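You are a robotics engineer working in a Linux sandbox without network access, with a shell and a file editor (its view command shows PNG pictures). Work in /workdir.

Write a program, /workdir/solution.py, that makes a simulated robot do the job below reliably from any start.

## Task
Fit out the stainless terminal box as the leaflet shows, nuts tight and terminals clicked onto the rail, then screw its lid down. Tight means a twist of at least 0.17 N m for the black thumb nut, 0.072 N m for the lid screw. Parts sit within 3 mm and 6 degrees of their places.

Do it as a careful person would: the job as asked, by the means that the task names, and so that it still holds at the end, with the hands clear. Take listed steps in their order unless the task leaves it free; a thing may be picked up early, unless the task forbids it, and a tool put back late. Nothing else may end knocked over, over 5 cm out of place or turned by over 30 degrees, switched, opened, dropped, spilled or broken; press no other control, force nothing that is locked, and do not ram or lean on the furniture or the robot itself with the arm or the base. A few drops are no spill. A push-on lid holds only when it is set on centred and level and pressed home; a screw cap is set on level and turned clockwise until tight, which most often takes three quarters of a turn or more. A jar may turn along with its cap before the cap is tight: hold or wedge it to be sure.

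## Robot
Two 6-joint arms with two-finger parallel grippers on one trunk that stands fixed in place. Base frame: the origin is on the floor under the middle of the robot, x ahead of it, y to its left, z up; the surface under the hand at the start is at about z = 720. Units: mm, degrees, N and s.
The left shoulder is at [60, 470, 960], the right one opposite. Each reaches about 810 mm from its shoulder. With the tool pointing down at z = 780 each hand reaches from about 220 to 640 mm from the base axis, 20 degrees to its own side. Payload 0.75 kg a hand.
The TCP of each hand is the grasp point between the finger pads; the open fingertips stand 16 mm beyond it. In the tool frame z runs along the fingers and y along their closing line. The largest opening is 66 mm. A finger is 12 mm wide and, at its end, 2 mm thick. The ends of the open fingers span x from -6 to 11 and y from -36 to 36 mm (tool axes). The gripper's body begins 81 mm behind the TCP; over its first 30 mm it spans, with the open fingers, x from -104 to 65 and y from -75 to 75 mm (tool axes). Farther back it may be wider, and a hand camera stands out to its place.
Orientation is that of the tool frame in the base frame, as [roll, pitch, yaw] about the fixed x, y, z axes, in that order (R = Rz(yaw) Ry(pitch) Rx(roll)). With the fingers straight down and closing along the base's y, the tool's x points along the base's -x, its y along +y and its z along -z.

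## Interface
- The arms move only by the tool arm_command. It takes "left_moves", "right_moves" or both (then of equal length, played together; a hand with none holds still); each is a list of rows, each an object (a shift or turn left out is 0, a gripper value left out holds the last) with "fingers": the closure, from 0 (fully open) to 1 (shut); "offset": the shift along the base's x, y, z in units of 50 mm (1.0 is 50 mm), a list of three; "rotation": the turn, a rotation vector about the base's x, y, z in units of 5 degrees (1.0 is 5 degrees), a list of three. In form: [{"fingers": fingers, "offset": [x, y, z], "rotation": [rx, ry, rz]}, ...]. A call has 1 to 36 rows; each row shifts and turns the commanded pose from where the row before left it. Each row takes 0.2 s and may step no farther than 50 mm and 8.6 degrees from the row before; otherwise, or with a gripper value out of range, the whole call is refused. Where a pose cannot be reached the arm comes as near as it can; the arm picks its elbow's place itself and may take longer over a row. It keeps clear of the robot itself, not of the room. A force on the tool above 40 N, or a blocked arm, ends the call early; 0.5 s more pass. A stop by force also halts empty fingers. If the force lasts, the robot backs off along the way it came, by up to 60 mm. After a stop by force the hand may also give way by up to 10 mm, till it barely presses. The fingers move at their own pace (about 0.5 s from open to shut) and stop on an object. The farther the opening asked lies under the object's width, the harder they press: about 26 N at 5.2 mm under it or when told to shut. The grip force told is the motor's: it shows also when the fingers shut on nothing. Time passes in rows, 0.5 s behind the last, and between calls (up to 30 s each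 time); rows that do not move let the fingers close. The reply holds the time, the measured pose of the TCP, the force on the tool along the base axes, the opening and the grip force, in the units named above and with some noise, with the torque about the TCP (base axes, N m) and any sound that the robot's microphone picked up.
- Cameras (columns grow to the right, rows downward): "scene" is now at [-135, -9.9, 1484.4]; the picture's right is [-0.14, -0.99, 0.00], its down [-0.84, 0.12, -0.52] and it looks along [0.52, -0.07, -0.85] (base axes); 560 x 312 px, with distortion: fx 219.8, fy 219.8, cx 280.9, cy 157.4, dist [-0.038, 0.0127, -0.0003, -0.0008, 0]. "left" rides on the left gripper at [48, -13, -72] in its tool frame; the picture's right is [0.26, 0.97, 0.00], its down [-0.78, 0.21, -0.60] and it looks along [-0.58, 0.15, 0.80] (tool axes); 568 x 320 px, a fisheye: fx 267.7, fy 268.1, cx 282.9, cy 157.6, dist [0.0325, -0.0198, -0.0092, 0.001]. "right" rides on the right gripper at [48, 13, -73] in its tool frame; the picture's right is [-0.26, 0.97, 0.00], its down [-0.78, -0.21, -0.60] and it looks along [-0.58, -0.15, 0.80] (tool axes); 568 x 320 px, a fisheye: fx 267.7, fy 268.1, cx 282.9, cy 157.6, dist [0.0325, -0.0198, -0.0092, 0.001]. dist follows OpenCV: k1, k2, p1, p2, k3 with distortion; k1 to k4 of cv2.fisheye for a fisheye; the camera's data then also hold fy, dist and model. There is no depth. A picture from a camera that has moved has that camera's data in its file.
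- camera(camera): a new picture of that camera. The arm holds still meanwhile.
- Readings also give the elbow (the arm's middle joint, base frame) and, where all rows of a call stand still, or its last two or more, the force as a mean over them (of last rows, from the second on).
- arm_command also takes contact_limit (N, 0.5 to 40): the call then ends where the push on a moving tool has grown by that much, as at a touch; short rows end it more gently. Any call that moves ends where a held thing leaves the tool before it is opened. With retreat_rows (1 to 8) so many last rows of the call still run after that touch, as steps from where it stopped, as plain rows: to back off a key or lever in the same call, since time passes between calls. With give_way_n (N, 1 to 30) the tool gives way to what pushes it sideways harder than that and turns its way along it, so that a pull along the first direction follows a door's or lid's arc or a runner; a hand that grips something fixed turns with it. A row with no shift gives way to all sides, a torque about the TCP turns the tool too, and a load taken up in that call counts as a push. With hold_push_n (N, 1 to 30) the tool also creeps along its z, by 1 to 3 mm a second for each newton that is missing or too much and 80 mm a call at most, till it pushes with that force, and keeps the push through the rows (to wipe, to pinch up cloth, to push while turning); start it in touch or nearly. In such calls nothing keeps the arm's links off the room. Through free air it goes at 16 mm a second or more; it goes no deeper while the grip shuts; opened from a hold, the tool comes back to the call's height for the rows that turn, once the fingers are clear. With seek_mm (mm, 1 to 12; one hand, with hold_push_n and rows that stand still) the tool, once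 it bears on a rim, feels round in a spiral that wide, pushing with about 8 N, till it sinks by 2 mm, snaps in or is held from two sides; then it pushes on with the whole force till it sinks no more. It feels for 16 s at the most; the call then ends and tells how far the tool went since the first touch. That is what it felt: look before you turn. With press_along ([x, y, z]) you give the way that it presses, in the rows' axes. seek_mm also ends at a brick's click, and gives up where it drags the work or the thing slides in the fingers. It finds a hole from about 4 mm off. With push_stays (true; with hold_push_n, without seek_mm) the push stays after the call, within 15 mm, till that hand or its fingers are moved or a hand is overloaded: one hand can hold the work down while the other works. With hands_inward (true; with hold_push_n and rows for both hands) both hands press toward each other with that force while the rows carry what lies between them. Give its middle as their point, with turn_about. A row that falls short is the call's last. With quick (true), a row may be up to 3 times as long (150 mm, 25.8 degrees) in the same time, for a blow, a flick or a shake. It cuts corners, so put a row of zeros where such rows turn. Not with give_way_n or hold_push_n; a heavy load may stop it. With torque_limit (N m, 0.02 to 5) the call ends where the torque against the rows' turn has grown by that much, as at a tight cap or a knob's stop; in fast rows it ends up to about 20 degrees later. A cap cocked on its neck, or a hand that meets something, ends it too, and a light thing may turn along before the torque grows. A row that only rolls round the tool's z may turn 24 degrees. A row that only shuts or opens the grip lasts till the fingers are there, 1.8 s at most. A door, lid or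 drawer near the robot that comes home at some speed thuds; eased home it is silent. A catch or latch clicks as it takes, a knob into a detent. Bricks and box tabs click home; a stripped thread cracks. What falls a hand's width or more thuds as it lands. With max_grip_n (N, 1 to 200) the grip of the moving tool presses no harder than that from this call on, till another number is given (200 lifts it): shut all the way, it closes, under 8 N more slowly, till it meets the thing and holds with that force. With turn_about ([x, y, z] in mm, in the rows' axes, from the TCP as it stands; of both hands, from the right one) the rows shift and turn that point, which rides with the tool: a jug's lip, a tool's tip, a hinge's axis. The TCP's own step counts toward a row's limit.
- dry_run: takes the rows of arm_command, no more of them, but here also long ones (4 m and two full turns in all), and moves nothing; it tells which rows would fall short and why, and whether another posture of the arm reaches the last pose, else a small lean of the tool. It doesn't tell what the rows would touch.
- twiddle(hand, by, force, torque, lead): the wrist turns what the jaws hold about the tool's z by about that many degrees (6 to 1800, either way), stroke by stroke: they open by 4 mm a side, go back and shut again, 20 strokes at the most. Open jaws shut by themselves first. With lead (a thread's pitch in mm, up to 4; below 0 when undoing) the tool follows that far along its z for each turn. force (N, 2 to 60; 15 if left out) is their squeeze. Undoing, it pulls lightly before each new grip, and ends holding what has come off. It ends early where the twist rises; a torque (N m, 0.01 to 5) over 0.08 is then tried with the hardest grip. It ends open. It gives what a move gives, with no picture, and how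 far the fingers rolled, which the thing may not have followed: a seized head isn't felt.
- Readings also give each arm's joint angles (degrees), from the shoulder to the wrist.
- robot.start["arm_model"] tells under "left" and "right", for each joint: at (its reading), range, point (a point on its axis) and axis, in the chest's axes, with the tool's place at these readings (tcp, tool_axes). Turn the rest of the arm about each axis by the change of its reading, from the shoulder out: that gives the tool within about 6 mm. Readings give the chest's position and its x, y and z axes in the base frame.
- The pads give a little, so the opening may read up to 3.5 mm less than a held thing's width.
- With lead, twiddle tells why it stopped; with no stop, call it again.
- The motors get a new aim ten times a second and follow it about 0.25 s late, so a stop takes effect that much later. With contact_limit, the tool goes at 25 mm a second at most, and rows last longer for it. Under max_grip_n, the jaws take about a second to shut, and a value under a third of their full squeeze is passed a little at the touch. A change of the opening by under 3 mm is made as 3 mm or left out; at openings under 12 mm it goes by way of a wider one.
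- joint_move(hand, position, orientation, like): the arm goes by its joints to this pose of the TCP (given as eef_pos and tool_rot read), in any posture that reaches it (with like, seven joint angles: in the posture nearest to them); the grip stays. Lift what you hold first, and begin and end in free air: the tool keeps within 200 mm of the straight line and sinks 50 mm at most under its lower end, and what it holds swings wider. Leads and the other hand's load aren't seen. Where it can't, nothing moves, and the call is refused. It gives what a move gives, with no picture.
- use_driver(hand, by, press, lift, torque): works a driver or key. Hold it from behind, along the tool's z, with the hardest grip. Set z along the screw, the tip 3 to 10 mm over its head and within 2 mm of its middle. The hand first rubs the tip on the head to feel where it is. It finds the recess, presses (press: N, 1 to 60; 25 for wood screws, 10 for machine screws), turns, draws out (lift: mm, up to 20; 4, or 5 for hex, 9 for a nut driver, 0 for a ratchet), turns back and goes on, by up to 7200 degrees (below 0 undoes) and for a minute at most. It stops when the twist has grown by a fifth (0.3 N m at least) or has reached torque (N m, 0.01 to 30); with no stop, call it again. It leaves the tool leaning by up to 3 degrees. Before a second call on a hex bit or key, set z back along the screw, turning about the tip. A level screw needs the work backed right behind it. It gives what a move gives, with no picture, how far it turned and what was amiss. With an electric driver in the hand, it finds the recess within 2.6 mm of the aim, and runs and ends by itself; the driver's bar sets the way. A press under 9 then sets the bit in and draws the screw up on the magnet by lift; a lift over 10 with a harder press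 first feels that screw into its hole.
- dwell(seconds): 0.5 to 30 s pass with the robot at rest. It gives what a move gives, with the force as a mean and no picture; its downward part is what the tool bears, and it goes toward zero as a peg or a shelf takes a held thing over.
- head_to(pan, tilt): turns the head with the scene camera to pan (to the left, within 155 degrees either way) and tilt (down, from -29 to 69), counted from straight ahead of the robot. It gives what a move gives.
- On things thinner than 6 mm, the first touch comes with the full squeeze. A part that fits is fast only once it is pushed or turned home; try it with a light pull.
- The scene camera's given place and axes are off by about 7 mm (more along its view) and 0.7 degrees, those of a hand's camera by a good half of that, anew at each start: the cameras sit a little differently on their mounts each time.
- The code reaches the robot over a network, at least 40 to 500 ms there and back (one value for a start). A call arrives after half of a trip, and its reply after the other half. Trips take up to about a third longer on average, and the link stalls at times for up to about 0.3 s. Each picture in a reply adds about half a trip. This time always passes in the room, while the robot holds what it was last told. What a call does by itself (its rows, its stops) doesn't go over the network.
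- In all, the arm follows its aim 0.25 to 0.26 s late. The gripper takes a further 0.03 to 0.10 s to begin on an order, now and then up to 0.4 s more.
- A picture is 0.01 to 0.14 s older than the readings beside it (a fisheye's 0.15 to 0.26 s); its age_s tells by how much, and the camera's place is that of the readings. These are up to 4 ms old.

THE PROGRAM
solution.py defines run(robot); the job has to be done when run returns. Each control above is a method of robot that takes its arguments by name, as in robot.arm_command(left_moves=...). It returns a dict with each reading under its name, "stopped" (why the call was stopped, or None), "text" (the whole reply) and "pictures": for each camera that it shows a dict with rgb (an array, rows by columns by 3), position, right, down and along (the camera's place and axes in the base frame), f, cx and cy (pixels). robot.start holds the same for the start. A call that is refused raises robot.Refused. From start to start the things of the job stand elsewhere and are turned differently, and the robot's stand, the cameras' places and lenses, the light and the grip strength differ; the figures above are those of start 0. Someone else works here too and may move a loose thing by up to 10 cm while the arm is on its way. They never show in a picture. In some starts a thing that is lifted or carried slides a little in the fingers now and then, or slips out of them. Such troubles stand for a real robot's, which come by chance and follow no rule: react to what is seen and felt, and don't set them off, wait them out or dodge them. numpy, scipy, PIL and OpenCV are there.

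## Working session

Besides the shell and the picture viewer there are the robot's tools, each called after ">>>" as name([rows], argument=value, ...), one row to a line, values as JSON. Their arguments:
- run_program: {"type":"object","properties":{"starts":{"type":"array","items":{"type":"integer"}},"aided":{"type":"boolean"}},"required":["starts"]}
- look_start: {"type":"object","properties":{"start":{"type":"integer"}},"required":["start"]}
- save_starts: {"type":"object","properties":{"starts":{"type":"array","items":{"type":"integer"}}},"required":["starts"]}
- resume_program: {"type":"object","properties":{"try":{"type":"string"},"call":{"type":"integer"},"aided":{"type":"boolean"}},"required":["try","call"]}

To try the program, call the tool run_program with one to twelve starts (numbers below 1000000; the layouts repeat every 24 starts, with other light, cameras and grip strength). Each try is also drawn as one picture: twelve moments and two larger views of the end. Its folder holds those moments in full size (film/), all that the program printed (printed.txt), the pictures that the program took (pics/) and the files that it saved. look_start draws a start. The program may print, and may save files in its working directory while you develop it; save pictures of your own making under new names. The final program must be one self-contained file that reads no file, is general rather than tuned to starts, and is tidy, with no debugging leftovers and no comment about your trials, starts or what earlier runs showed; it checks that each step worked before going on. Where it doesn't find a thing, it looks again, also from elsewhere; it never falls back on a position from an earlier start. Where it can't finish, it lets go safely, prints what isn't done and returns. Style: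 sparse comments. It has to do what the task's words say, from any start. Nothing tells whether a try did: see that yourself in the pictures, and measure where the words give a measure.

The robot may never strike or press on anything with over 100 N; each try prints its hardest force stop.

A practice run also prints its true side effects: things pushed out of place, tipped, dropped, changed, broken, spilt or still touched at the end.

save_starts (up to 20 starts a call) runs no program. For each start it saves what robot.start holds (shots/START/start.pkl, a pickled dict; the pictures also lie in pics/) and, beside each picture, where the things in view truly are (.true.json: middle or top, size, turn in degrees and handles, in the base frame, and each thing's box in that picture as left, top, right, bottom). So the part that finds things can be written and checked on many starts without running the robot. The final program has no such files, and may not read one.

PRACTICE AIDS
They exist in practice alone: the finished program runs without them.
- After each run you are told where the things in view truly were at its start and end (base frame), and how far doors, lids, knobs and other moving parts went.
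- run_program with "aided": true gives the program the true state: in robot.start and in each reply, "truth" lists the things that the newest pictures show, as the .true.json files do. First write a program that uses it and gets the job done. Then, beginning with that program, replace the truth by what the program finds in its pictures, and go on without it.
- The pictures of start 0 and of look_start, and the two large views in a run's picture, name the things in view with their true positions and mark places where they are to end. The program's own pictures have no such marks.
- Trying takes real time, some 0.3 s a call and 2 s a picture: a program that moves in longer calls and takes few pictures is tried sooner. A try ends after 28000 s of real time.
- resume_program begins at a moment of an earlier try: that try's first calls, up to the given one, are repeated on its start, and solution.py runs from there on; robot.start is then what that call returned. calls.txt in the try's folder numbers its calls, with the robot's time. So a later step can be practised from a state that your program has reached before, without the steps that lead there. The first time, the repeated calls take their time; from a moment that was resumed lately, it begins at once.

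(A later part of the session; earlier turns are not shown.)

```bash
cd /workdir && cat src/h_plan.py
```

```text
# ---------------------------------------------------------------- room for the hand

def lattice(x0, x1, y0, y1, z0, z1, step=22):
    """Points on the surface of a block."""
    lines = [np.linspace(a, b, int(np.ceil((b - a) / step)) + 1) for a, b in ((x0, x1), (y0, y1), (z0, z1))]
    P = np.stack(np.meshgrid(*lines), -1).reshape(-1, 3)
    return P[((P == (x0, y0, z0)) | (P == (x1, y1, z1))).any(1)]


def hand_points():
    """Points of the shut hand, how each moves as it opens, and its class: tip, finger or body."""
    (blade, _), (root, _) = finger_solids()
    rings = [(1 - f) * blade[:4] + f * blade[4:8] for f in (0, 0.1, 0.2, 0.32, 0.45, 0.6, 0.8, 1)]
    rings = [np.r_[r, (r[[0, 2]] + r[[1, 3]]) / 2] for r in rings]
    finger = np.concatenate(rings + [root[4:], (root[:4] + root[[4, 10, 11, 5]]) / 2])
    grade = (np.arange(len(finger)) >= 30).astype(int)
    body = np.concatenate([lattice(-28, 16, -75, 75, -98, -76), lattice(38, 66, -28, 28, -92, -62, 30),
                           lattice(-113, -65, -21, 21, -140, -95, 24), lattice(-62, 30, -30, 30, -190, -100, 46)])
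    return (np.r_[finger, finger * (1, -1, 1), body], np.repeat([0.5, -0.5, 0], [len(finger), len(finger), len(body)]),
            np.r_[grade, grade, np.full(len(body), 2)])


def bench_top(box, step, margin):
    """A grid of points on the bench, to which the box is bolted."""
    x, y = np.meshgrid(np.arange(BENCH[0] + margin, BENCH[1] - margin, step), np.arange(BENCH[2] + margin, BENCH[3] - margin, step))
    return apply(box, np.c_[x.ravel(), y.ravel(), 0 * x.ravel()])


def on_bench(box, P, margin):
    x, y, _ = np.moveaxis(apply(inv(box), P), -1, 0)
    return (x > BENCH[0] + margin) & (x < BENCH[1] - margin) & (y > BENCH[2] + margin) & (y < BENCH[3] - margin)


class Terrain:
    """Heights of all that stands on the bench, widened by several margins."""

    CORNER, SIZE, RADII = np.array([-60, -850]), np.array([1000, 1600]), (2, 5, 10, 18, 30, 55)
    POINTS, SLIDE, CLASS = hand_points()
    # for tips, fingers and body: which widening, and how far above it
    TIGHT, ROOMY, WIDE = ((0, 1, 2), (-1, 1, 5)), ((1, 2, 3), (-1, 4, 14)), ((3, 3, 4), (18, 18, 22))

    def __init__(self, things, box):
        self.box = box.pose()
        shapes = [(apply(t.pose(), s.points), t.kind.margin) for t in things for s in t.model.solids]
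        self.maps = np.zeros((len(self.RADII), *self.SIZE), np.uint8)
        for P, margin in sorted(shapes + [(s.points, 0) for s in TRUNK.solids], key=lambda s: s[0][:, 2].max()):
            outline = cv2.convexHull((P[:, :2] - self.CORNER)[:, ::-1].round().astype(np.int32))
            top = int(np.clip(P[:, 2].max() - TABLE + 0.5, 0, 255))
            for heights, radius in zip(self.maps, self.RADII):
                cv2.fillConvexPoly(heights, outline, top)
                cv2.polylines(heights, [outline], True, top, 2 * (radius + margin))

    def above(self, P, level):
        cell = np.clip((P[..., :2] - self.CORNER + 0.5).astype(np.int32), 0, self.SIZE - 1)
        return P[..., 2] - TABLE - self.maps[level, cell[..., 0], cell[..., 1]]

    def clears(self, P):
        """Which points touch nothing; low ones may be a little way under the trunk."""
        return (self.above(P, 0) > -1) | (np.abs(P[..., 0] - TRUNK_FRONT + 10) < 15) & (P[..., 2] < TABLE + 24)

    def free(self, arm, q, opening, *margins):
        """For each set of margins, which postures leave the hand and forearm that much room."""
        T = arm.poses(q).astype(np.float32)
        P = self.POINTS.astype(np.float32) @ np.swapaxes(T[:, :3, :3], 1, 2) + T[:, None, :3, 3]
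        P += (np.reshape(opening, (-1, 1)) * self.SLIDE).astype(np.float32)[..., None] * T[:, None, :3, 1]
        joints = chain(q + arm.joints.offset)[2]
        forearm = apply(arm.base.pose(), np.linspace(joints[:, 2], joints[:, 3], 8, axis=1))
        clear = ((self.above(forearm, 4) > 45) & (self.above(forearm, 5) > 18)).all(1)
        return [clear & (self.above(P, np.take(levels, self.CLASS)) > np.take(heights, self.CLASS)).all(1) for levels, heights in margins]

    def passable(self, arm, path, margins):
        path = np.asarray(path)
        if not np.isfinite(path).all() or not self.free(arm, path, max(arm.width, arm.opening), margins)[0].all():
            return False
        if arm.held is None or margins is self.TIGHT:
            return True
        T = arm.poses(path) @ arm.held.local
        P = np.r_[arm.held.model.corners, arm.held.model.P[::4]]
        return (self.above(P @ np.swapaxes(T[:, :3, :3], 1, 2) + T[:, None, :3, 3], margins[0][1]) > margins[1][1] + 2).all()

    def rate(self, arm, tools, opening, lean_cost=0.7, roll=0.2):
        """How awkward each tool pose is for the arm; inf where it cannot be taken."""
        shape, tools = tools.shape[:-2], tools.reshape(-1, 4, 4)
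        cost = np.full(len(tools), np.inf)
        k = np.flatnonzero((np.abs(tools[:, 2, 1]) < roll) & (tools[:, 2, 2] < -0.5))
        q = arm.solve(tools[k])
        ok = within_range(q)
        k, q = k[ok], q[ok]
        tight, roomy = self.free(arm, q, np.broadcast_to(opening, shape).ravel()[k], self.TIGHT, self.ROOMY)
        lean = np.degrees(np.arccos(np.minimum(-tools[k, 2, 2], 1))) / 30
        cost[k] = np.where(tight, 3.0 * ~roomy + strain(q) + lean_cost * lean ** 2 * np.where(tools[k, 2, 0] < 0, 1.6, 1), np.inf)
        return cost.reshape(shape)

    def spots(self, kind, count=9, apart=65):
        """Free places on the table, spread out, where a part may be set down."""
        room = ndimage.distance_transform_edt(self.maps[0, ::5, ::5] == 0) * 5
        least = np.sort(np.ptp(kind.model.corners, axis=0))[1] / 2 + 14
        P = bench_top(self.box, 10, 50)[:, :2].astype(int)
        P = P[(P[:, 0] > 230) & (P[:, 0] < 620)]
        room = room[tuple(((P - self.CORNER) // 5).T)]
        worth = np.where(room > least, np.minimum(room - least, 50) - 0.12 * np.abs(P[:, 1]) - 0.1 * np.abs(P[:, 0] - 300), -np.inf)
        found = []
        while len(found) < count and np.isfinite(worth.max()):
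            found.append(P[worth.argmax()])
            worth[np.linalg.norm(P - found[-1], axis=1) < apart] = -np.inf
        return found

    def vacant(self, kind, poses, level):
        """Which poses put a part on the bench and clear of all else."""
        P = np.r_[kind.model.corners, kind.model.P[::3]] @ np.swapaxes(poses[:, :3, :3], 1, 2) + poses[:, None, :3, 3]
        return ((self.above(P * (1, 1, 0), level) == -TABLE) & on_bench(self.box, P, -15)).all(1)

    def stages(self, kind, *spacing):
        """Poses in which the part could wait on the table."""
        poses = np.array([shift(x, y, TABLE) @ spin(z=yaw) @ rest for x, y in self.spots(kind, *spacing)
                          for rest in kind.rests[:2 if kind is TERMINAL else 1]
                          for yaw in range(0, 360, 15 if kind.mass > 0.05 else 30)]).reshape(-1, 4, 4)
        return poses[self.vacant(kind, poses, 2)]


def strain(q):
    """Grows as a posture nears the joints' limits, a straight elbow or a straight wrist."""
    low, high = JOINT_LOW + (10, 10, 16, 25, 14, 25), JOINT_HIGH - (10, 8, 10, 25, 8, 25)
    return (np.maximum(low - q, 0) + np.maximum(q - high, 0)) @ (0.1, 0.2, 0.13, 0.08, 0.12, 0.08)


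def downward(yaw, roll, lean):
    """Orientations of the tool, reckoned from straight down."""
    return Rotation.from_euler("ZXY", np.c_[yaw, roll, lean], degrees=True).as_matrix() @ turn((0, 180, 0))


def tools_at(places, R, point=TIP):
    """Tool poses with these orientations that put a point of the tool at these places."""
    T = np.tile(np.eye(4), (len(R), 1, 1))
    T[:, :3, :3], T[:, :3, 3] = R, places - (R @ np.asarray(point)[..., None])[..., 0]
    return T


def eased(a, b, pace=1.0):
    """Joint path from a to b, one posture for each row."""
    T = forward(np.linspace(a, b, 5))
    length = sum(np.linalg.norm(gap(v, u).reshape(2, 3), axis=1) for u, v in zip(T, T[1:]))
    n = int((length / (40, 7)).max() / pace) + 2
    speed = np.minimum(np.minimum(np.arange(n), np.arange(n)[::-1]) * 0.6 + 0.4, 1)
    return a + np.outer(np.cumsum(speed) / speed.sum(), b - a)


def ladder(arm, q, drift=0 * EZ):
    """Postures that lift the hand from q, as straight as the arm's reach lets it."""
    rungs, T = [q], arm.poses(q)
    for height in (20, 45, 75, 110, 150, 200, 260):
        U = pose(height * EZ + min(height, 150) * drift) @ T
        wrist = U[:3, 3] - HAND * U[:3, 2] - arm.base.pose()[:3, 3]
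        U[:2, 3] -= unit(wrist[:2]) * max(0, np.hypot(*wrist[:2]) - np.sqrt(max(601 ** 2 - wrist[2] ** 2, 0)))
        r = arm.solve(U)
        rungs.append(r if within_range(r, 4) and np.abs(r - rungs[-1]).max() < 35 else rungs[-1] - (0, 5, 0, 0, 0, 0))
    return rungs + [np.r_[q[0], arm.home[1:5], q[5]]]


def exits(terrain, arm, q, drift, margins):
    """The ways up from a posture that end with so much room."""
    rungs, ways = ladder(arm, q, drift), []
    for i, rung in enumerate(rungs):
        if i > (1 if drift.any() else 2) and not terrain.passable(arm, np.linspace(rungs[i - 1], rung, 6)[1:], Terrain.TIGHT):
            break
        if terrain.passable(arm, [rung], margins):
            ways.append(rungs[:i + 1])
    return ways


def route(terrain, arm, goal):
    """A joint path that rises, crosses over everything with room to spare and comes down."""
    slants = [turn((0, 0, a)) @ EX * slope for slope in (0.35, 0.9) for a in range(0, 360, 45)]
    for drifts, margins in product(([0 * EZ], [0 * EZ] + slants), (Terrain.WIDE, Terrain.ROOMY)):
        ends = [[way for drift in drifts for way in exits(terrain, arm, q, drift, margins)] for q in (arm.q, goal)]
        pairs = sorted(product(*ends), key=lambda pair: sum((len(way) - 1) ** 1.5 for way in pair))
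        for up, down in pairs[::len(pairs) // 200 + 1]:
            if terrain.passable(arm, np.r_[[up[-1]], eased(up[-1], down[-1], 0.3)], margins):
                return climb(up) + list(eased(up[-1], down[-1], 0.7 if arm.load > 0.1 else 1)) + climb(down[::-1])
    raise Trouble("no free way for the arm")


def climb(rungs):
    return [q for a, b in zip(rungs, rungs[1:]) for q in np.linspace(a, b, 3)[1:]]


# ---------------------------------------------------------------- which hand takes a part, how, and where to

REGRASP = 5.0


class Move:
    """One carry: the arm, its grasp, the twin under which the part is taken, and where it goes."""

    def __init__(self, cost, arm, grasp, twin, place, final):
        self.cost, self.arm, self.grasp, self.twin, self.place, self.final = cost, arm, grasp, twin, place, final


def rating(terrain, arms, poses, grasps, lean_cost=0.7, spare=11):
    """Cost of holding a part in each pose (rows) with each arm and grasp (columns)."""
    tools, opening = np.array([g.tool for g in grasps]), np.array([min(g.opening, g.width + spare) for g in grasps])
    extra = np.array([g.cost / 2 for g in grasps])
    return np.concatenate([terrain.rate(a, poses[:, None] @ tools, opening, lean_cost) + extra for a in arms], 1).astype(np.float32)


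def endings(terrain, arms, kind, goals, spare=11):
    """Cost of fitting a part in each goal pose, with each arm and grasp."""
    ends = rating(terrain, arms, np.array(goals), kind.grasps, 2.5, spare)
    ends[:, np.tile([not g.final for g in kind.grasps], len(arms))] = np.inf
    return ends


def plan(terrain, arms, thing, ends, grasps=None):
    """The first of the cheapest series of carries that brings a part to one of the endings."""
    kind, grasps, here = thing.kind, grasps or thing.kind.grasps, thing.pose()
    starts = rating(terrain, arms, here @ np.array(kind.twins), grasps)
    starts += min(thing.failures, 3) * np.random.default_rng(thing.failures).uniform(0, 2, starts.shape[1])
    total, stages = starts.min(0) + ends, None
    for enough, spacing in ((REGRASP, (9, 65)), (np.inf, (40, 25))):
        if total.min() < enough or not np.isfinite(starts.min()):
            break
        stages = terrain.stages(kind, *spacing)
        held = rating(terrain, arms, stages, grasps)
        left = (held + ends.min(0)).min(1, initial=np.inf) + REGRASP
        for _ in range(2):
            left = np.minimum(left, (held + (held + left[:, None]).min(0, initial=np.inf)).min(1, initial=np.inf) + REGRASP)
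        left += np.linalg.norm(stages[:, :2, 3] - here[:2, 3], axis=1) / 400
        total = np.r_[starts.min(0) + ends, starts.min(0) + held + left[:, None]]
    place, column = np.unravel_index(total.argmin(), total.shape)
    final = place < len(ends)
    return Move(total[place, column], arms[column // len(grasps)], grasps[column % len(grasps)], kind.twins[starts[:, column].argmin()],
                place if final else stages[place - len(ends)], final)


def graspable(terrain, arms, kind, T):
    return rating(terrain, arms, T @ np.array(kind.twins), kind.grasps).min()


def body_pinches(thing, random, n):
    """Pinches round a part's middle: the tool with and without its roll, the part's pose once held, widths, openings, costs."""
    here, middle = thing.pose(), thing.middle()
    corners = apply(here, thing.model.corners) - middle
    height = np.ptp(corners[:, 2])
    yaw, roll, lean, aside, level = (random.uniform(-1, 1, (n, 5)) * (180, 30 * (height > 20), 55, 0.3, 0.15)).T
    line = downward(yaw, 0 * roll, lean)[:, :, 1]
    width = 2 * np.abs(line @ corners.T).max(1)
    axes = here[:3, 2:3] if thing.kind is SCREW else np.hstack([(here @ t)[:3, :3] for t in thing.kind.twins])
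    skew = np.degrees(np.arccos(np.minimum(np.abs(line @ axes).max(1), 1)))
    tips = middle + np.outer(level * height, EZ) + np.cross(line, EZ) * thing.model.radius * aside[:, None]
    cost = np.where(width < 60, skew / 5 + np.abs(roll) / 8 + 8 * np.abs(aside) + 5 * level, np.inf)
    if thing.kind is SCREW:
        cost = np.where((skew < 14) & (np.abs(aside) < 0.15), cost + 6, np.inf)
    return [tools_at(tips, downward(yaw, r, lean)) for r in (roll, 0 * roll)], np.tile(here, (n, 1, 1)), width, np.minimum(width + 11, 65), cost


def head_pinches(screw, random, n):
    """The same for a lying screw, whose head is pinched right on the table and turns square as the fingers shut."""
    here = screw.pose()
    head = np.r_[apply(here, 2 * EZ)[:2], TABLE + 0.3]
    skew, roll, lean = (random.uniform(-1, 1, (n, 3)) * (50, 30, 56)).T
    yaw = heading(here[:3, 2]) + skew + 180 * random.integers(2, size=n)
    opening = 6 + 2 * np.maximum(4.5, 7 * np.tan(np.radians(np.abs(skew))) + 2 / np.cos(np.radians(skew)))
    tools = []
    for R in (downward(yaw, roll, lean), downward(yaw, 0 * roll, lean)):
        corner = TIP - 5 * np.outer(np.clip(3 * R[:, 2, 0], -1, 1), EX)
        tools.append(tools_at(head + np.outer((opening / 2 + 1) * np.abs(R[:, 2, 1]) + 1.7 * (np.abs(lean) < 20) * np.abs(R[:, 2, 0]), EZ), R, corner))
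    return tools, tools_at(head, rotations(2, skew), head) @ here, np.full(n, 8), opening, np.abs(skew) / 10 + np.abs(roll) / 4


def plan_skew(terrain, arms, thing, random, n=12000):
    """A pinch from any side, good enough to carry a small part into the open."""
    here, middle = thing.pose(), thing.middle()
    stages = np.array([shift(*p) @ spin(z=a) @ shift(*-middle[:2]) @ here for p in terrain.spots(thing.kind) for a in range(0, 360, 30)])
    best = Move(np.inf, *[None] * 5)
    pinches = [way(thing, random, n) for way in (body_pinches, head_pinches)[:1 + (thing.kind is SCREW)]]
    for arm, ((approaches, tools), held, width, opening, cost) in product(arms if len(stages) else (), pinches):
        start = cost + terrain.rate(arm, approaches, opening, roll=0.6)
        k = np.argsort(start)[:40]
        grasps = [Grasp(inv(held[i]) @ tools[i], width[i], 0, False, inv(here) @ approaches[i], opening[i]) for i in k]
        total = start[k] + rating(terrain, [arm], stages, grasps) + np.arange(len(stages))[:, None] // 12 / 3
        place, column = np.unravel_index(total.argmin(), total.shape)
        best = min(best, Move(total.min(), arm, grasps[column], np.eye(4), stages[place], False), key=lambda m: m.cost)
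    return best


def plan_sweeps(terrain, later, arms, thing, broom):
    """Stances and ways in which a held part pushes a small one to where it is later easy to take, and their cost with each grasp."""
    here, middle, grasps, sweeps = thing.pose(), thing.middle() * (1, 1, 0), BROOMS[broom][0], []
    stances, extra = map(np.array, zip(*BROOMS[broom][1]))
    for angle, length in product(range(0, 360, 10), (50, 85, 125, 170, 220)):
        way = turn((0, 0, angle)) @ EX * length
        path = np.array([pose(way * f) for f in np.linspace(0, 1, 4 * (length // 24) + 1)])
        if not terrain.vacant(thing.kind, path[1:] @ here, 0).all():
            continue
        ends = [pose(middle + way * (1 - 12 / length)) @ spin(z=a) @ pose(-middle) @ here for a in ((0, 90, 180, 270) if thing.kind is SCREW else (0,))]
        worth = np.mean([min(25, graspable(later, arms, thing.kind, T)) for T in ends])
        if worth > 22:
            continue
        starts = pose(middle + TABLE * EZ) @ spin(z=angle) @ shift(x=((apply(here, thing.model.corners) - middle) @ unit(way)).min()) @ stances
        P = np.r_[broom.model.corners, broom.model.P[::5]] @ np.swapaxes(starts[:, :3, :3], 1, 2) + starts[:, None, :3, 3]
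        k, cost = np.flatnonzero(np.all([terrain.clears(P + T[:3, 3]).all(1) for T in path], 0)), 0
        for T in path[::len(path) // 4]:
            cost = np.maximum(cost, rating(terrain, arms, T @ starts[k], grasps, spare=0))
            k, cost = k[np.isfinite(cost).any(1)], cost[np.isfinite(cost).any(1)]
        sweeps += [(starts[i], way, c + extra[i] + worth / 2 + length / 50) for i, c in zip(k, cost)]
    return sorted(sweeps, key=lambda s: s[2].min())[:60]


def plan_drag(terrain, arms, thing, random, n=100000):
    """Cost, arm, tool pose and way with which the shut fingers, pressing on a part, slide it to a better place."""
    here, middle, kind = thing.pose(), thing.middle(), thing.kind
    ways = np.array([turn((0, 0, a)) @ EX * length for length in (35, 70, 110) for a in range(0, 360, 15)])
    ways = ways[[terrain.vacant(kind, np.array([pose(way * f) @ here for f in np.linspace(0.2, 1, 9)]), 0).all() for way in ways]]
    value = [min(20, graspable(terrain, arms, kind, pose(way) @ here)) + np.linalg.norm(way) / 60
             + min(np.linalg.norm(middle + way - a.shoulder) for a in arms) / 30
             - terrain.above((middle + way) * (1, 1, 0), 5) / 15 for way in ways]
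    spot = middle + random.uniform(-1, 1, (n, 3)) * (1, 1, 0) * 0.6 * thing.model.radius
    sky = apply(inv(here), middle + 1e5 * EZ)
    tops = [1e5 * (1 - np.minimum(thing.model.entry(sky, apply(inv(here), spot + d) - sky), 2)) for d in 5 * np.r_[np.eye(2, 3), -np.eye(2, 3)]]
    flat = (np.ptp(tops, axis=0) < 1) & (tops[0] > -1e3)
    spot = (spot + np.outer(tops[0], EZ))[flat]
    if not len(spot):
        return np.inf, None, None, None
    R = downward(*(random.uniform(-1, 1, (len(spot), 3)) * (180, 40, 55)).T)
    tools = tools_at(spot, R, TIP - 5 * np.outer(np.sign(R[:, 2, 0]), EX))
    best = (np.inf, None, None, None)
    for arm in arms:
        start = terrain.rate(arm, tools, 0, roll=1) + 4 * np.linalg.norm((spot - middle)[:, :2], axis=1) / thing.model.radius
        k = np.argsort(start)[:150]
        for i in np.argsort(value)[:20]:
            total = value[i] + start[k] + np.max([terrain.rate(arm, pose(ways[i] * f) @ tools[k], 0, roll=1) for f in (0.25, 0.5, 0.75, 1)], 0) / 2
            best = min(best, (total.min(), arm, tools[k[total.argmin()]], ways[i]), key=lambda b: b[0])
    return best


def free_stage(terrain, arm, thing):
    """The handiest place on the table for the part that the arm holds."""
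    stages = terrain.stages(thing.kind)
    if not arm.grasp.square:
        stages = np.array([shift(*p, TABLE) @ spin(z=yaw) @ thing.kind.resting(thing.kind.nearest_rest(thing.pose())[:3, :3])
                           for p in terrain.spots(thing.kind) for yaw in range(0, 360, 30)]).reshape(-1, 4, 4)
    stages = (stages[:, None] @ np.array(thing.kind.twins)).reshape(-1, 4, 4)
    cost = rating(terrain, [arm], stages, [arm.grasp])[:, 0] + np.linalg.norm(stages[:, :2, 3] - thing.middle()[:2], axis=1) / 400
    if not np.isfinite(cost).any():
        raise Trouble(f"no room for the {thing}")
    return stages[cost.argmin()]


def best_stroke(terrain, arms, T, grasps, opening):
    """Cost, arm, grasp and the first and last yaw of the best clockwise stroke about the upright axis of T."""
    frames, options = np.array([T @ spin(z=-3 * i) for i in range(120)]), []
    for arm in arms:
        for grasp in grasps:
            tools = frames @ grasp.tool
            cost, q = terrain.rate(arm, tools, opening), arm.solve(tools)
            cost[~(np.abs(q - np.roll(q, 1, 0)).max(1) < 11)] = np.inf
            for n in (60, 48, 40, 32, 24, 20, 16, 12, 10, 8, 6, 5, 4):
                mean = np.lib.stride_tricks.sliding_window_view(np.r_[cost, cost[:n]], n + 1).mean(1) / 2 + 50 / n + grasp.cost
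                options.append((mean.min(), arm, grasp, -3 * mean.argmin(), -3 * (mean.argmin() + n)))
    return min(options, key=lambda o: o[0])
```

```bash
cd /workdir && cat src/j_job.py
```

```text
# ---------------------------------------------------------------- fitting the parts

PATIENCE = 6000


class Seat:
    """Where a part belongs in a frame; it is let go at `release` and first meets its mate `entry` above that."""

    def __init__(self, frame, local, entry, clear, release=np.eye(4)):
        self.frame, self.local, self.entry, self.clear, self.release = frame, local, entry, clear, release

    def pose(self):
        return self.frame.pose() @ self.local @ self.release


class Job(Handler):
    def aim(self, arm, seat, height=0.0, aside=np.zeros(6)):
        return nudge(shift(z=height) @ seat.pose() @ arm.twin, aside) @ inv(arm.held.local)

    def height(self, thing, seat):
        return thing.pose()[2, 3] - seat.pose()[2, 3]

    def offer(self, choices, seat, spare=11, extra=0.0):
        """Brings a part to just above where it meets its mate."""
        kind = choices[0].kind
        move = self.fetch(choices, lambda terrain: endings(terrain, self.arms, kind, seat.pose() @ np.array(kind.twins), spare) + extra)
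        arm = move.arm
        arm.twin, arm.sounds = kind.twins[move.place], ""
        self.bring(arm, seat)
        return arm

    def bring(self, arm, seat):
        if arm.held.kind is SCREW:
            self.gauge(arm)
        self.go(arm, arm.solve(self.aim(arm, seat, seat.clear)))
        self.recheck(arm, self.box)

    def steer(self, arm, seat, height, aside=np.zeros(6), across=0.7, **options):
        thing = arm.held
        angle = np.clip(40 / thing.model.radius, 0.35, 2.0)
        return arm.settle(self.aim(arm, seat, height, aside), across, 2.0, (max(angle, 1), max(angle, 1), angle), thing.local[:3, 3], **options)

    def line_up(self, arm, seat, aside=np.zeros(6)):
        arm.line(self.aim(arm, seat, seat.entry + 6, aside), 10, learn=True)
        self.steer(arm, seat, seat.entry + 5, aside, 1.5, tries=2)
        self.recheck(arm, self.box)
        self.steer(arm, seat, seat.entry + 4, aside, learn=False)

    def wiggle(self, arm, seat, radius, press, turns=3, aside=np.zeros(6)):
        """Presses lightly and circles, so that a part on the rim of its hole drops in."""
        thing = arm.held
        height, f = self.height(thing, seat), np.linspace(0, 1, 8 * turns + 1)[1:]
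        r, a = radius * np.minimum(1.2 * f, 9 - 9 * f), 2 * np.pi * turns * f
        yaw = np.degrees(r / thing.model.radius) * np.sin(1.6 * a) * (thing.model.radius > 40)
        path = [self.aim(arm, seat, height, d + aside) for d in np.c_[r * np.cos(a), r * np.sin(a), np.zeros((len(f), 3)), yaw]]
        arm.follow(arm.solve(np.array(path)), push=-press * EZ)

    def lower(self, arm, seat, to, step=6, aside=np.zeros(6), pushes=(0, 1.2, 2.5)):
        """Goes down by steps, pushing a little where it sticks, and tells whether the part got so far."""
        thing, stuck = arm.held, 0
        for _ in range(20):
            before = self.height(thing, seat)
            if before < to + 0.7 or stuck == len(pushes):
                break
            goal = max(to - 1.5, before - step)
            q = arm.toward(self.aim(arm, seat, goal, aside), thing.local[:3, 3], np.array([0.7, 0.7, 1, 1, 1, 0.5]))
            arm.follow(np.linspace(arm.q, q, 3)[1:], push=np.outer((0.5, 1), -pushes[stuck] * EZ))
            stuck = stuck + 1 if before - self.height(thing, seat) < 0.25 * (before - goal) else 0
        return self.height(thing, seat) < to + 0.7

    def work_down(self, arm, seat, to, radii, aside=np.zeros(6), slack=0.7):
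        """Lowers the held part, with a wiggle wherever it is held up."""
        for radius in (*radii, None):
            self.lower(arm, seat, to, aside=aside)
            if self.height(arm.held, seat) < to + slack or arm.snapped():
                return True
            if radius:
                self.wiggle(arm, seat, radius, 1.0 if arm.held.kind is SCREW else 2.0, 2 + (radius > 3), aside)
        return False

    def dab(self, arm, seat):
        """Sets a thin part down at places round its hole, without dragging it, until it sinks in."""
        inward = 0.5 * unit((arm.shoulder - seat.pose()[:3, 3]) * (1, 1, 0))
        for n in range(6):
            aside = np.r_[inward[:2] + (n > 0) * self.random.normal(0, 0.7, 2), 0, 0, 0, 0]
            if n:
                self.steer(arm, seat, self.height(arm.held, seat) + 3.5, aside, 0.5, tries=2, learn=False)
            if self.lower(arm, seat, seat.entry - 5.5, 4.5, aside, (0,)):
                return True
        return False

    def insert(self, arm, seat, to, slack=2.0, aside=np.zeros(6), radii=(2.5, 4.5)):
        """Gets the held part past the rim of its mate and down to a height."""
        for _ in range(3):
            self.line_up(arm, seat, aside)
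            if self.work_down(arm, seat, max(to, seat.entry - 3.5), radii, aside) and self.work_down(arm, seat, to, (1.5, 3), aside, slack):
                return
        arm.held.failures += 1
        raise Trouble(f"the {arm.held} does not go in")

    def press(self, arm, forces):
        """Presses the held part down ever harder until it snaps in."""
        q = arm.q
        for force in forces:
            arm.follow([q] * 3, 1, push=np.outer((force - 4, force - 2, force), -EZ))
            if arm.snapped():
                break
        arm.follow([arm.q] * 2, 1, push=np.outer((force / 2, 0.5), -EZ))

    def leave(self, arm, seat, opening, exact=0.7):
        thing = arm.held
        self.let_go(arm, seat.frame, opening)
        thing.local = thing.local @ inv(arm.twin)
        thing.loosen(spread(1, 1, 20, 10, 10, 2))
        thing.pin(seat.local, exact, exact, 1.5, 1, 1, exact)
        thing.fitted = True
        self.back_off(arm, thing)
        return thing

    def check(self, arm, thing, seat):
        """Looks whether the part lies in its seat; if it lies elsewhere, it counts as loose again."""
        thing.loosen(spread(1, 1, 1.5, *[60 / thing.model.radius] * 3))
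        taken = []
        while not self.look(arm, [self.box, thing]).get(thing) and len(taken) < 3:
            _, q, _ = self.vantage([arm], apply(thing.pose(), thing.model.corners), 300 + thing.model.radius, taken)
            self.go(arm, q)
            taken.append(q)
            thing.loosen(spread(1.5, 1.5, 2, *[100 / thing.model.radius] * 3))
        off = gap(thing.within(seat.frame), seat.local)
        if np.linalg.norm(off[:3]) > 3.5 or np.linalg.norm(off[3:]) > 6:
            thing.fitted = False
            raise Trouble(f"the {thing} does not lie in its place")

    def loose(self, things, colour=None):
        return [t for t in things if not t.fitted and colour in (None, t.colour)]

    def fit_plate(self):
        seat = Seat(self.box, shift(z=POST_TOP), 9, 60, shift(z=13) @ spin(x=5))
        arm = self.offer([self.plate], seat, 5)
        self.insert(arm, seat, -3, 7)
        self.check(arm, self.leave(arm, seat, 17), seat)

    def fit_rail(self):
        seat = Seat(self.box, shift(z=PLATE_TOP), STUD_TOP - PLATE_TOP, 45)
        arm = self.offer([self.rail], seat)
        self.insert(arm, seat, 0)
        self.press(arm, (6, 10))
        self.check(arm, self.leave(arm, seat, 43), seat)

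    def start_nut(self, stud):
        seat = Seat(self.box, shift(*stud, RAIL_FLOOR), STUD_TOP - RAIL_FLOOR - 6.5, 34, shift(z=6.5))
        arm = self.offer(self.loose(self.nuts), seat, 7)
        self.insert(arm, seat, 0, 3)
        self.leave(arm, seat, 31, 0.3)

    def fit_terminal(self, place):
        seat = Seat(self.box, shift(ROW_PITCH * (place - 4), 0, RAIL_TOP - 5), 5, 43)
        # fingers that lean over the neighbour would clamp it as well
        over = np.array([[(twin @ g.tool)[0, 2] * (place > 0) for g in TERMINAL.grasps] * len(self.arms) for twin in TERMINAL.twins])
        arm = self.offer(self.loose(self.terminals, ROW[place]), seat, extra=np.where(over > 0.4, np.inf, 6 * np.maximum(over - 0.1, 0)))
        if arm.held.colour != ROW[place]:
            raise Trouble(f"the terminal in the fingers is {arm.held.colour}")
        along = self.box.pose()[:3, 0]
        aside = np.r_[4.5 * along, 0, 0, 0]
        self.steer(arm, seat, seat.clear - 4, aside, 1.5)
        self.insert(arm, seat, 0.5, 1.8, aside, (2, 3))
        for n in range(4):
            self.steer(arm, seat, self.height(arm.held, seat), -0.1 * aside, 0.8, tries=2, learn=False, push=-EZ - 1.2 * n * along)
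            self.recheck(arm, self.box)
            off = gap(arm.held.within(self.box), seat.local @ arm.twin)
            if np.linalg.norm(off[:2]) < 1.8 or arm.snapped():
                break
        if np.linalg.norm(off[:2]) < 2.7 and not arm.snapped():
            self.press(arm, (10, 14, 18, 23))
        if not arm.snapped():
            raise Trouble(f"the {arm.held} does not click onto the rail")
        self.look(arm, [self.box, self.leave(arm, seat, 59)])

    def fit_entry(self, x):
        seat = Seat(self.box, shift(x, -76.25, NOTCH_FLOOR), BOX_TOP - NOTCH_FLOOR, 48)
        arm = self.offer(self.loose(self.entries), seat)
        self.insert(arm, seat, 0)
        self.press(arm, (8, 14))
        self.check(arm, self.leave(arm, seat, 38), seat)

    def fit_lid(self):
        seat = Seat(self.box, shift(z=LID_SEAT), 7.5, 30)
        arm = self.offer([self.lid], seat)
        self.insert(arm, seat, 0)
        self.press(arm, (6, 12))
        self.check(arm, self.leave(arm, seat, arm.grasp.opening), seat)

    def start_screw(self, hole):
        seat = Seat(self.lid, shift(*hole, LID_THICKNESS), 11.5, 26, shift(z=6))
        arm = self.offer(self.loose(self.screws), seat)
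        for n in range(4):
            if n:
                self.bring(arm, seat)
            self.line_up(arm, seat)
            before = self.view
            head = before.silhouette(SCREW_HEAD, arm.held.pose()) > 0.5
            if self.dab(arm, seat) and self.work_down(arm, seat, 0, (1.5,), slack=2.5):
                self.recheck(arm, self.lid)
                if resemblance(before, self.view, head) > 0.76:
                    return self.leave(arm, seat, 15, 0.3)
        raise Trouble(f"the {arm.held} does not go in")

    def fastener(self, frame, local):
        """The nut or screw that was put at this place, if any."""
        place = (frame.pose() @ local)[:3, 3]
        return next((t for t in self.nuts + self.screws if t.fitted and np.linalg.norm(t.pose()[:3, 3] - place) < 20), None)

    def stroke(self, arm, path, bear, twist):
        """Grips, turns and lets go; tells whether the fingers held something, and whether it resisted with the twist."""
        opening, tight = arm.opening, False
        try:
            if twist:
                arm.follow(path[[0] * bear + [0]], 1, push=-1.5 * EZ, jaws=(bear, 0))
                arm.follow(path[1:], push=-1.5 * EZ, torque_limit=twist)
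            else:
                arm.follow(np.r_[path[[0] * bear], path[1:]], push=-1.5 * EZ, jaws=(bear, 0))
        except Trouble as trouble:
            tight = "torque" in str(trouble)
            if not tight and "left the tool" not in str(trouble):
                raise
        gripped = arm.width > 0.8 * (opening - 7)
        if not arm.anchored:
            arm.jaws(opening)
            arm.anchor()
        back = np.r_[[arm.q], path[np.abs(path - arm.q).sum(1).argmin()::-1]]
        arm.follow(back, 1, push=0.7 * EZ * (bear > 0), learn=not bear, jaws=(1, opening))
        return gripped, tight and gripped

    def screw_down(self, frame, local, grasps, turns, twists, bear):
        """Turns a nut or screw clockwise until it resists with these twists in a row; at a zero the fingers give their most."""
        thing = self.fastener(frame, local)
        terrain, opening = self.terrain(thing), grasps[0].width + 7
        cost, arm, grasp, first, last = best_stroke(terrain, self.arms, frame.pose() @ local, grasps, opening)
        if not np.isfinite(cost):
            raise Trouble(f"no room to turn the {thing}")
        span = first - last

        def tools():
            return np.array([frame.pose() @ local @ spin(z=a) @ grasp.tool for a in np.linspace(first, last, int(span / 7.6) + 2)])

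        arm.opening = opening
        self.go(arm, self.hover(terrain, arm, tools()[0], 30))
        self.look(arm, [self.box, frame])
        arm.line(shift(z=5) @ tools()[0], learn=True)
        stops, misses, felt = 0, 0, False
        while stops < len(twists) and misses < 4 and thing.turned < 360 * (turns + 2.7):
            arm.settle(shift(z=bear / 2) @ tools()[0], 1.6, 1.5, 2.5, tries=3, learn=not bear)
            twist = twists[stops] * (stops > 0 or thing.turned + span > 360 * turns)
            gripped, tight = self.stroke(arm, arm.solve(tools())[:7 if stops else None], bear, twist)
            if gripped:
                thing.turned += span / 2 if stops or tight else span - 6
                stops, felt, misses = stops + 1 if tight or stops and not twist else 0, felt or tight, 0
            else:
                misses += 1
                self.look(arm, [self.box, frame])
        self.back_off(arm, thing, 35)
        if misses == 4 and not thing.turned:
            thing.forget()
        if misses == 4:
            raise Trouble(f"the fingers do not get hold of the {thing}")
        if not felt:
            print(f"A {thing} is turned in as far as the fingers can, but its twist was not felt.")

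    def tighten_nut(self, stud):
        if not self.fastener(self.box, shift(*stud, RAIL_FLOOR)):
            self.start_nut(stud)
        self.screw_down(self.box, shift(*stud, RAIL_FLOOR), NUT_TURNING, 5.8, (0.12, 0.17, 0.17), 0)

    def tighten_screw(self, hole):
        if not self.fastener(self.lid, shift(*hole, LID_THICKNESS)):
            self.start_screw(hole)
        self.screw_down(self.lid, shift(*hole, LID_THICKNESS), SCREW_TURNING, 3.6, (0.03, 0, 0.03, 0), 3)

    def free_screws(self):
        """Sweeps out the screws that will be beyond the fingers, while there are parts left to do it with."""
        closed = copy(self.lid)
        closed.parent, closed.local = self.box, shift(z=LID_SEAT)
        for _ in range(10):
            with suppress(Trouble):
                self.locate(self.screws, len(LID_HOLES))
            for screw in [t for t in self.screws if t.parent]:
                later = Terrain([closed] + [t for t in self.fixtures + self.screws if t.parent and t is not screw], self.box)
                if graspable(later, self.arms, SCREW, screw.pose()) > 50 and plan_skew(later, self.arms, screw, self.random).cost > 15:
                    self.sweep(screw, later)
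                    break
            else:
                return

    def survey(self):
        self.begin()
        self.search(lambda: all(t.parent for t in self.parts), 380)

    def steps(self):
        yield "finding the parts", self.survey
        yield "freeing the lid screws", partial(self.attempt, self.free_screws, 2)
        yield "the mounting plate", self.fit_plate
        yield "the rail", self.fit_rail
        for n, stud in enumerate(STUDS, 1):
            yield f"thumb nut {n}", partial(self.tighten_nut, stud)
        for n, colour in enumerate(ROW):
            yield f"terminal {n + 1} ({colour})", partial(self.fit_terminal, n)
        for n, x in enumerate(NOTCHES, 1):
            yield f"cable entry {n}", partial(self.fit_entry, x)
        yield "the lid", self.fit_lid
        for n, hole in enumerate(LID_HOLES, 1):
            yield f"lid screw {n}", partial(self.start_screw, hole)
        for n, hole in enumerate(LID_HOLES, 1):
            yield f"tightening lid screw {n}", partial(self.tighten_screw, hole)

    def attempt(self, step, tries=8):
        """Does a step, beginning anew after each trouble; tells whether it got done."""
        for _ in range(tries):
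            if step != self.park and max(arm.reply["time"] for arm in self.arms) > PATIENCE:
                break
            try:
                if self.box.parent:
                    self.recover()
                step()
                return True
            except Exception as trouble:
                print(trouble)
        return False

    def work(self):
        steps = list(self.steps())
        while steps and self.attempt(steps[0][1]):
            steps.pop(0)
        if self.box.parent and not self.attempt(self.park, 3):
            for arm in self.arms:
                arm.jaws(66)
        print("Not done: " + ", ".join(name for name, _ in steps) if steps else "The box is fitted out and closed.")


def run(robot):
    Job(robot).work()
```

```bash
cd /workdir && cat src/c_parts.py src/d_belief.py
```

```text
# ---------------------------------------------------------------- the parts, each in its own frame

SIGNS = (-1, 1)
HALF_TURN = [np.eye(4), spin(z=180)]
ANY_TURN = [spin(z=a) for a in range(0, 360, 15)]


class Grasp:
    """A tool pose in a part's frame; a final one will do for fitting, a skew one is approached in another pose."""

    def __init__(self, tool, width, cost, final, approach=None, opening=None):
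        self.tool, self.width, self.cost, self.final = tool, width, cost, final
        self.square, self.approach = approach is None, tool if approach is None else approach
        self.opening = opening or min(65, width + 11)


def grip(point, axis, width, cost=0.0, depths=(0,), final=True, leans=range(0, 360, 10), aside=0.0):
    """Grasps that shut along one axis of a part, the tips at or past a point, with any lean about that axis."""
    y = np.asarray(axis, float)
    z = -EZ if abs(y[2]) < 0.5 else -EX
    return [Grasp(pose(point + along * d, np.c_[np.cross(side * y, along), side * y, along]) @ inv(pose(TIP + aside * EX)),
                  width, cost + 0.25 * (max(depths) - d), final)
            for along in (turn(y * lean) @ z for lean in leans) for side in SIGNS for d in depths]


def low_grip(x, y, floor, width, cost=0.0):
    """Grasps from above, across y, whose lower corner comes down to a level at (x, y)."""
    grasps = grip((x, y, 0), EY, width, cost, leans=range(-55, 60, 5))
    for g in grasps:
        slope = g.tool[2, 0]
        g.tool[:] = g.tool @ shift(x=np.sign(slope) * np.interp(abs(slope), (0.2, 0.5, 0.7), (0, 3.8, 5.5)))
        g.tool[2, 3] += floor + 5 * abs(slope) - apply(g.tool, TIP)[2]
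    return grasps


class Kind:
    def __init__(self, name, model, rests=((0, 0, 0),), twins=HALF_TURN[:1], grips=(), mass=0.01, spot=None, margin=0, clarity=1.0):
        self.name, self.model, self.twins, self.mass = name, model, twins, mass
        self.spot, self.margin, self.clarity = spot, margin, clarity
        self.rests = [self.resting(turn(r)) for r in rests]
        self.grasps = sum(grips, [])

    def resting(self, R):
        middle = R @ self.model.middle
        return pose((-middle[0], -middle[1], -(self.model.corners @ R[2]).min()), R)

    def nearest_rest(self, T):
        """The pose into which the part settles on the table from about T."""
        up = max(((rest @ twin)[2, :3] for rest in self.rests for twin in self.twins), key=lambda u: u @ T[2, :3])
        tilt = np.cross(T[:3, :3] @ up, EZ)
        R = turn(unit(tilt) * np.degrees(np.arccos(min(1, up @ T[2, :3])))) @ T[:3, :3]
        return shift(*apply(T, self.model.middle)[:2], TABLE) @ self.resting(R)


TIP = np.array([3.85, 0.0, 15.3])
BENCH = (-520, 600, -265, 290)
STUDS = [(-78, 0), (78, 0)]
LID_HOLES = [(-108, 63), (108, -63), (108, 63), (-108, -63)]
NOTCHES = (-45, 45)
BOX_TOP, POST_TOP, STUD_TOP, NOTCH_FLOOR = 73.5, 9.0, 30.0, 39.4
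PLATE_TOP, RAIL_FLOOR, RAIL_TOP, LID_SEAT, LID_THICKNESS = 12.0, 13.5, 27.0, 66.0, 10.5
ROW = ["green", "grey", "grey", "grey", "blue", "blue", "red", "green", "white"]
ROW_PITCH = 13.0
PALE = ("grey", "white")


def box_model():
    solids = [block(-120, 120, -75, 75, 0, 2), block(-120, 120, 73.5, 75, 0, BOX_TOP),
              block(-120, 120, -75, -73.5, 0, NOTCH_FLOOR), block(-30, 30, -75, -73.5, NOTCH_FLOOR, BOX_TOP)]
    for a in SIGNS:
        solids += [block(a * 120, a * 118.5, -75, 75, 0, BOX_TOP), block(a * 60, a * 120, -75, -73.5, NOTCH_FLOOR, BOX_TOP),
                   cylinder(a * 78, 0, 3, POST_TOP, STUD_TOP, n=8), cylinder(a * 78, 0, 4.8, 2, POST_TOP, n=8)]
        for b in SIGNS:
            solids += [block(a * 99.3, a * 116.7, b * 54.3, b * 71.7, 60, BOX_TOP),
                       block(a * 121, a * 132.5, b * 45.4, b * 87.5, 0, 13.2), block(a * 90.4, a * 121, b * 76, b * 87.5, 0, 13.2)]
    return Model(solids, [decal(circle(x, y, 2.5, 12), BOX_TOP) for x, y in LID_HOLES], 3)


def rail_model():
    solids = [block(-92, 92, -11.6, 11.6, 0, 1.5), block(-62, -59, -17.2, 17.2, 15, 34)]
    for a in SIGNS:
        solids += [block(-92, 92, a * 11.6, a * 13.1, 0, 13.5), block(-92, 92, a * 11.6, a * 17.5, 13.5, 15)]
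    return Model(solids, [decal(circle(x, y, 3.5), 1.5) for x, y in STUDS], 3)


def leaflet_model():
    up, back = np.array([0.53, 0.848]), np.array([2.0, 0.0])
    cuts = np.linspace(0, 297, 9)
    return Model([prism([a * up, b * up, b * up + back, a * up + back], -210, 210, "xzy") for a, b in zip(cuts, cuts[1:])], step=12)


TRUNK_FRONT = 182
TRUNK = Model([block(-60, TRUNK_FRONT, -600, 600, 785, 835)] + [cylinder(60, 470 * a, 95, 835, 1000) for a in SIGNS], step=200)
BOX = Kind("box", box_model())
LEAFLET = Kind("leaflet", leaflet_model(), margin=10)
STRIP = Kind("screw strip", Model([block(-72, 72, -12, 12, 0, 12.5), Solid(block(-92, 92, -11, 11, 0, 7).points)], step=4))
STAND = Kind("driver stand", Model([block(-16, 16, -16, 16, 6, 78), block(-25, 25, -17, 17, 0, 6), Solid(cylinder(0, 0, 5, 78, 108, n=8).points),
                                    Solid(cylinder(0, 0, 17, 108, 228, n=8).points)], step=4), margin=5)
PLATE = Kind(
    "mounting plate",
    Model([block(-94, 94, -50, 50, 0, 3), block(-35, 35, 33.7, 45.9, 3, 20)],
          [decal(circle(x, y, 3.5), 3) for x, y in STUDS] + [decal(rect(-58.8, 58.8, -40, -28), 3)], 3),
    grips=[grip((x, 39.8, 9), EY, 12, abs(x) / 10, leans=range(-45, 50, 5)) for x in (-20, 0, 20)],
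    mass=0.15, spot=((0, -34, 3), 0), clarity=0.85)
RAIL = Kind(
    "rail", rail_model(),
    grips=[grip((x, 0, 8), EY, 35, abs(x) / 10, leans=range(-50, 55, 5)) for x in (-20, 0, 20)]
    + [grip((-60.5, 0, 18), EX, 3, 4, final=False, leans=range(-50, 55, 5))],
    mass=0.06, spot=((-60.5, 0, 29), 2), clarity=0.85)
LID = Kind(
    "lid",
    Model([block(-124, 124, -79, 79, 0, 10.5), block(-23, 23, -7.5, 7.5, 16, 35.6)],
          [decal(circle(x, y, 2.7), 10.5) for x, y in LID_HOLES] + [decal(rect(a * 35, a * 95.5, -52.2, 52.2), 10.5) for a in SIGNS], 4),
    twins=HALF_TURN, mass=0.3, clarity=0.85,
    grips=[grip((0, 0, 21), EY, 15, leans=range(-50, 55, 5)), grip((0, 0, 22), EX, 46, 1, leans=range(-50, 55, 5))])
TERMINAL = Kind(
    "terminal",
    Model([prism([(-24, 5), (24, 5), (24, 25), (16, 33), (-16, 33), (-24, 25)], -6, 6, "yzx")]
          + [block(-6, 6, a * 24, a * 18.1, 0, 5) for a in SIGNS], step=1.5),
    rests=[(0, 90, 0), (0, 0, 0), (0, 180, 0), (90, 0, 0)], twins=HALF_TURN,
    grips=[grip((0, 0, 14), EY, 48, depths=(0, 2.5)),
           grip((0, 0, 19), EZ, 28, 1, (2.5,), False), grip((0, 0, 19), EX, 12, 1, (3,), False, range(0, 360, 30))])
NUT = Kind(
    "thumb nut", Model([cylinder(0, 0, 12, 16, 28, n=24), cylinder(0, 0, 7, 0, 16)], [decal(circle(0, 0, 3.2), 28)], 1.5),
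    rests=[(0, 0, 0), (0, 90, 0), (0, 180, 0)], twins=ANY_TURN,
    grips=[grip((0, 0, 22), EY, 24, depths=(3,)), grip((0, 0, 24), EY, 24, 8)])
ENTRY = Kind(
    "cable entry",
    Model([block(-19, 19, -9, 0, 0, 23.6), block(-14.5, 14.5, 0, 4, 0, 33.6), block(-19, 19, 4, 13, 0, 33.6),
           cylinder(0, 12, 8, -14, -9, "xzy", n=12)], step=1.5),
    rests=[(0, 0, 0), (-90, 0, 0), (0, 90, 0), (0, 180, 0)],
    grips=[grip((0, -0.5, 14), EY, 27, depths=(2,)),
           grip((0, 6, 16), EX, 38, 1, (2,), False)])
SCREW = Kind(
    "lid screw", Model([cylinder(0, 0, 4, 0, 4, n=12), cylinder(0, 0, 2, -17.5, 0, n=8)], step=1),
    rests=[(0, 83.5, 0)], twins=ANY_TURN, mass=0.002, clarity=0.7,
    grips=[grip((0, 0, 2), EY, 8, depths=(d,), leans=range(0, 360, 5), aside=a) for a, d in ((-2.4, 2.8), (0, 3.3), (2.4, 2.8))])
SCREW_HEAD = Model(SCREW.model.solids[:1])


def hoe(half, offsets, slants):
    """Stances of a long part that is slanted to pull along x with its end, and what each costs."""
    return [(shift(x=-5) @ spin(z=yaw) @ shift(-8 / np.tan(np.radians(slant)), y) @ spin(y=-slant) @ shift(x=half) @ twin, 5 * abs(y / offsets[-1]) + abs(yaw) / 10)
            for y in offsets for yaw in (-24, -12, 0, 12, 24) for slant in slants for twin in HALF_TURN]


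STEEP = [a * lean for a in SIGNS for lean in range(25, 60, 5)]
BROOMS = {TERMINAL: (TERMINAL.grasps + grip((0, 14, 19), EZ, 28, 0, (2,), False) + grip((0, 17, 15), EX, 12, 0, (2,), False),
                     [(shift(x=-11) @ twin @ TERMINAL.rests[3], 0) for twin in HALF_TURN]),
          PLATE: (sum((grip((x, 39.8, 9), EY, 12, abs(x) / 10, leans=STEEP) for x in (-25, 0, 25)), []), hoe(94, np.linspace(-42, 42, 9), (22, 32, 42))),
          RAIL: (sum((grip((x, 0, 8), EY, 35, abs(x) / 20, leans=STEEP) for x in (-70, -40, 40, 70)), []), hoe(92, (-6, -3, 0, 3, 6), (30, 40, 50, 60)))}
NUT_TURNING = low_grip(0, 0, 22, 24) + low_grip(3, 0, 24, 24, 2) + low_grip(-3, 0, 24, 24, 2)
SCREW_TURNING = low_grip(0, 0, 0.8, 8)


# ---------------------------------------------------------------- where things are, and how surely

def lever(r):
    """Carries a nudge over to a point that lies r farther on the same body."""
    A = np.eye(6)
    A[:3, 3:] = np.radians(np.cross(np.eye(3), r)).T
    return A


def both(R):
    return np.kron(np.eye(2), R)


def spread(*sigma):
    """Covariance of a nudge from (shift, turn) or from all six deviations."""
    return np.diag(np.repeat(sigma, 6 // len(sigma)).astype(float) ** 2)


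class Belief:
    """A Kalman filter over the errors of all frames: arms, cameras and parts."""

    def __init__(self):
        self.P, self.frames = np.zeros((0, 0)), []

    def add(self, frame):
        self.frames.append(frame)
        self.P = np.pad(self.P, (0, 6))
        return slice(len(self.P) - 6, len(self.P))

    def save(self):
        return self.P.copy(), [dict(vars(f)) for f in self.frames]

    def restore(self, saved):
        self.P = saved[0].copy()
        for frame, values in zip(self.frames, saved[1]):
            vars(frame).update(values)

    def observe(self, H, information, z):
        PH = self.P @ H.T
        gain = PH @ np.linalg.solve(np.eye(6) + information @ H @ PH, information)
        self.P -= gain @ PH.T
        self.P = (self.P + self.P.T) / 2
        step = gain @ z
        for frame in self.frames:
            frame.correct(step[frame.slot])


class Frame:
    """A pose in its parent's frame; its error is a nudge in the parent's axes."""

    def __init__(self, belief, parent=None, local=np.eye(4), doubt=spread(0, 0)):
        self.belief, self.slot = belief, belief.add(self)
        self.reset(parent, local, doubt)

    def reset(self, parent, local, doubt):
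        self.parent, self.local = parent, local
        P = self.belief.P
        P[self.slot] = P[:, self.slot] = 0
        P[self.slot, self.slot] = doubt

    def loosen(self, doubt):
        self.belief.P[self.slot, self.slot] += doubt

    def correct(self, step):
        self.local = nudge(self.local, step)

    def freedom(self):
        return np.eye(6)

    def pose(self):
        return self.local if self.parent is None else self.parent.pose() @ self.local

    def jacobian(self):
        if self.parent is None:
            return np.zeros((6, len(self.belief.P)))
        T = self.parent.pose()
        J = lever(T[:3, :3] @ self.local[:3, 3]) @ self.parent.jacobian()
        J[:, self.slot] += both(T[:3, :3]) @ self.freedom()
        return J

    def against(self, other):
        """Jacobian of this frame's nudge relative to another frame, in base axes."""
        return self.jacobian() - lever(self.pose()[:3, 3] - other.pose()[:3, 3]) @ other.jacobian()

    def within(self, other):
        return inv(other.pose()) @ self.pose()

    def attach(self, parent, doubt):
        A = both(parent.pose()[:3, :3]).T @ self.against(parent)
        P = self.belief.P
        rows = A @ P
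        self.parent, self.local = parent, self.within(parent)
        P[self.slot], P[:, self.slot] = rows, rows.T
        P[self.slot, self.slot] = rows @ A.T + doubt

    def pin(self, local, *sigma):
        """Takes in that the frame has this local pose, so exactly along each axis."""
        H = np.zeros((6, len(self.belief.P)))
        H[:, self.slot] = np.eye(6)
        self.belief.observe(H, np.linalg.inv(spread(*sigma)), gap(local, self.local))


class Thing(Frame):
    """A part; it has no parent while its place is unknown."""

    def __init__(self, belief, kind, colour):
        super().__init__(belief)
        self.kind, self.model, self.colour = kind, kind.model, colour
        self.fitted, self.handled, self.turned, self.failures = False, False, 0.0, 0
        self.shades, self.votes, self.last_seen = [], 0.0, None

    def __str__(self):
        return f"{self.colour} terminal" if self.kind is TERMINAL else self.kind.name

    def middle(self):
        return apply(self.pose(), self.model.middle)

    def forget(self):
        self.last_seen = self.middle()
        self.reset(None, np.eye(4), spread(0, 0))
        self.fitted, self.shades, self.votes, self.turned = False, [], 0.0, 0.0
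```

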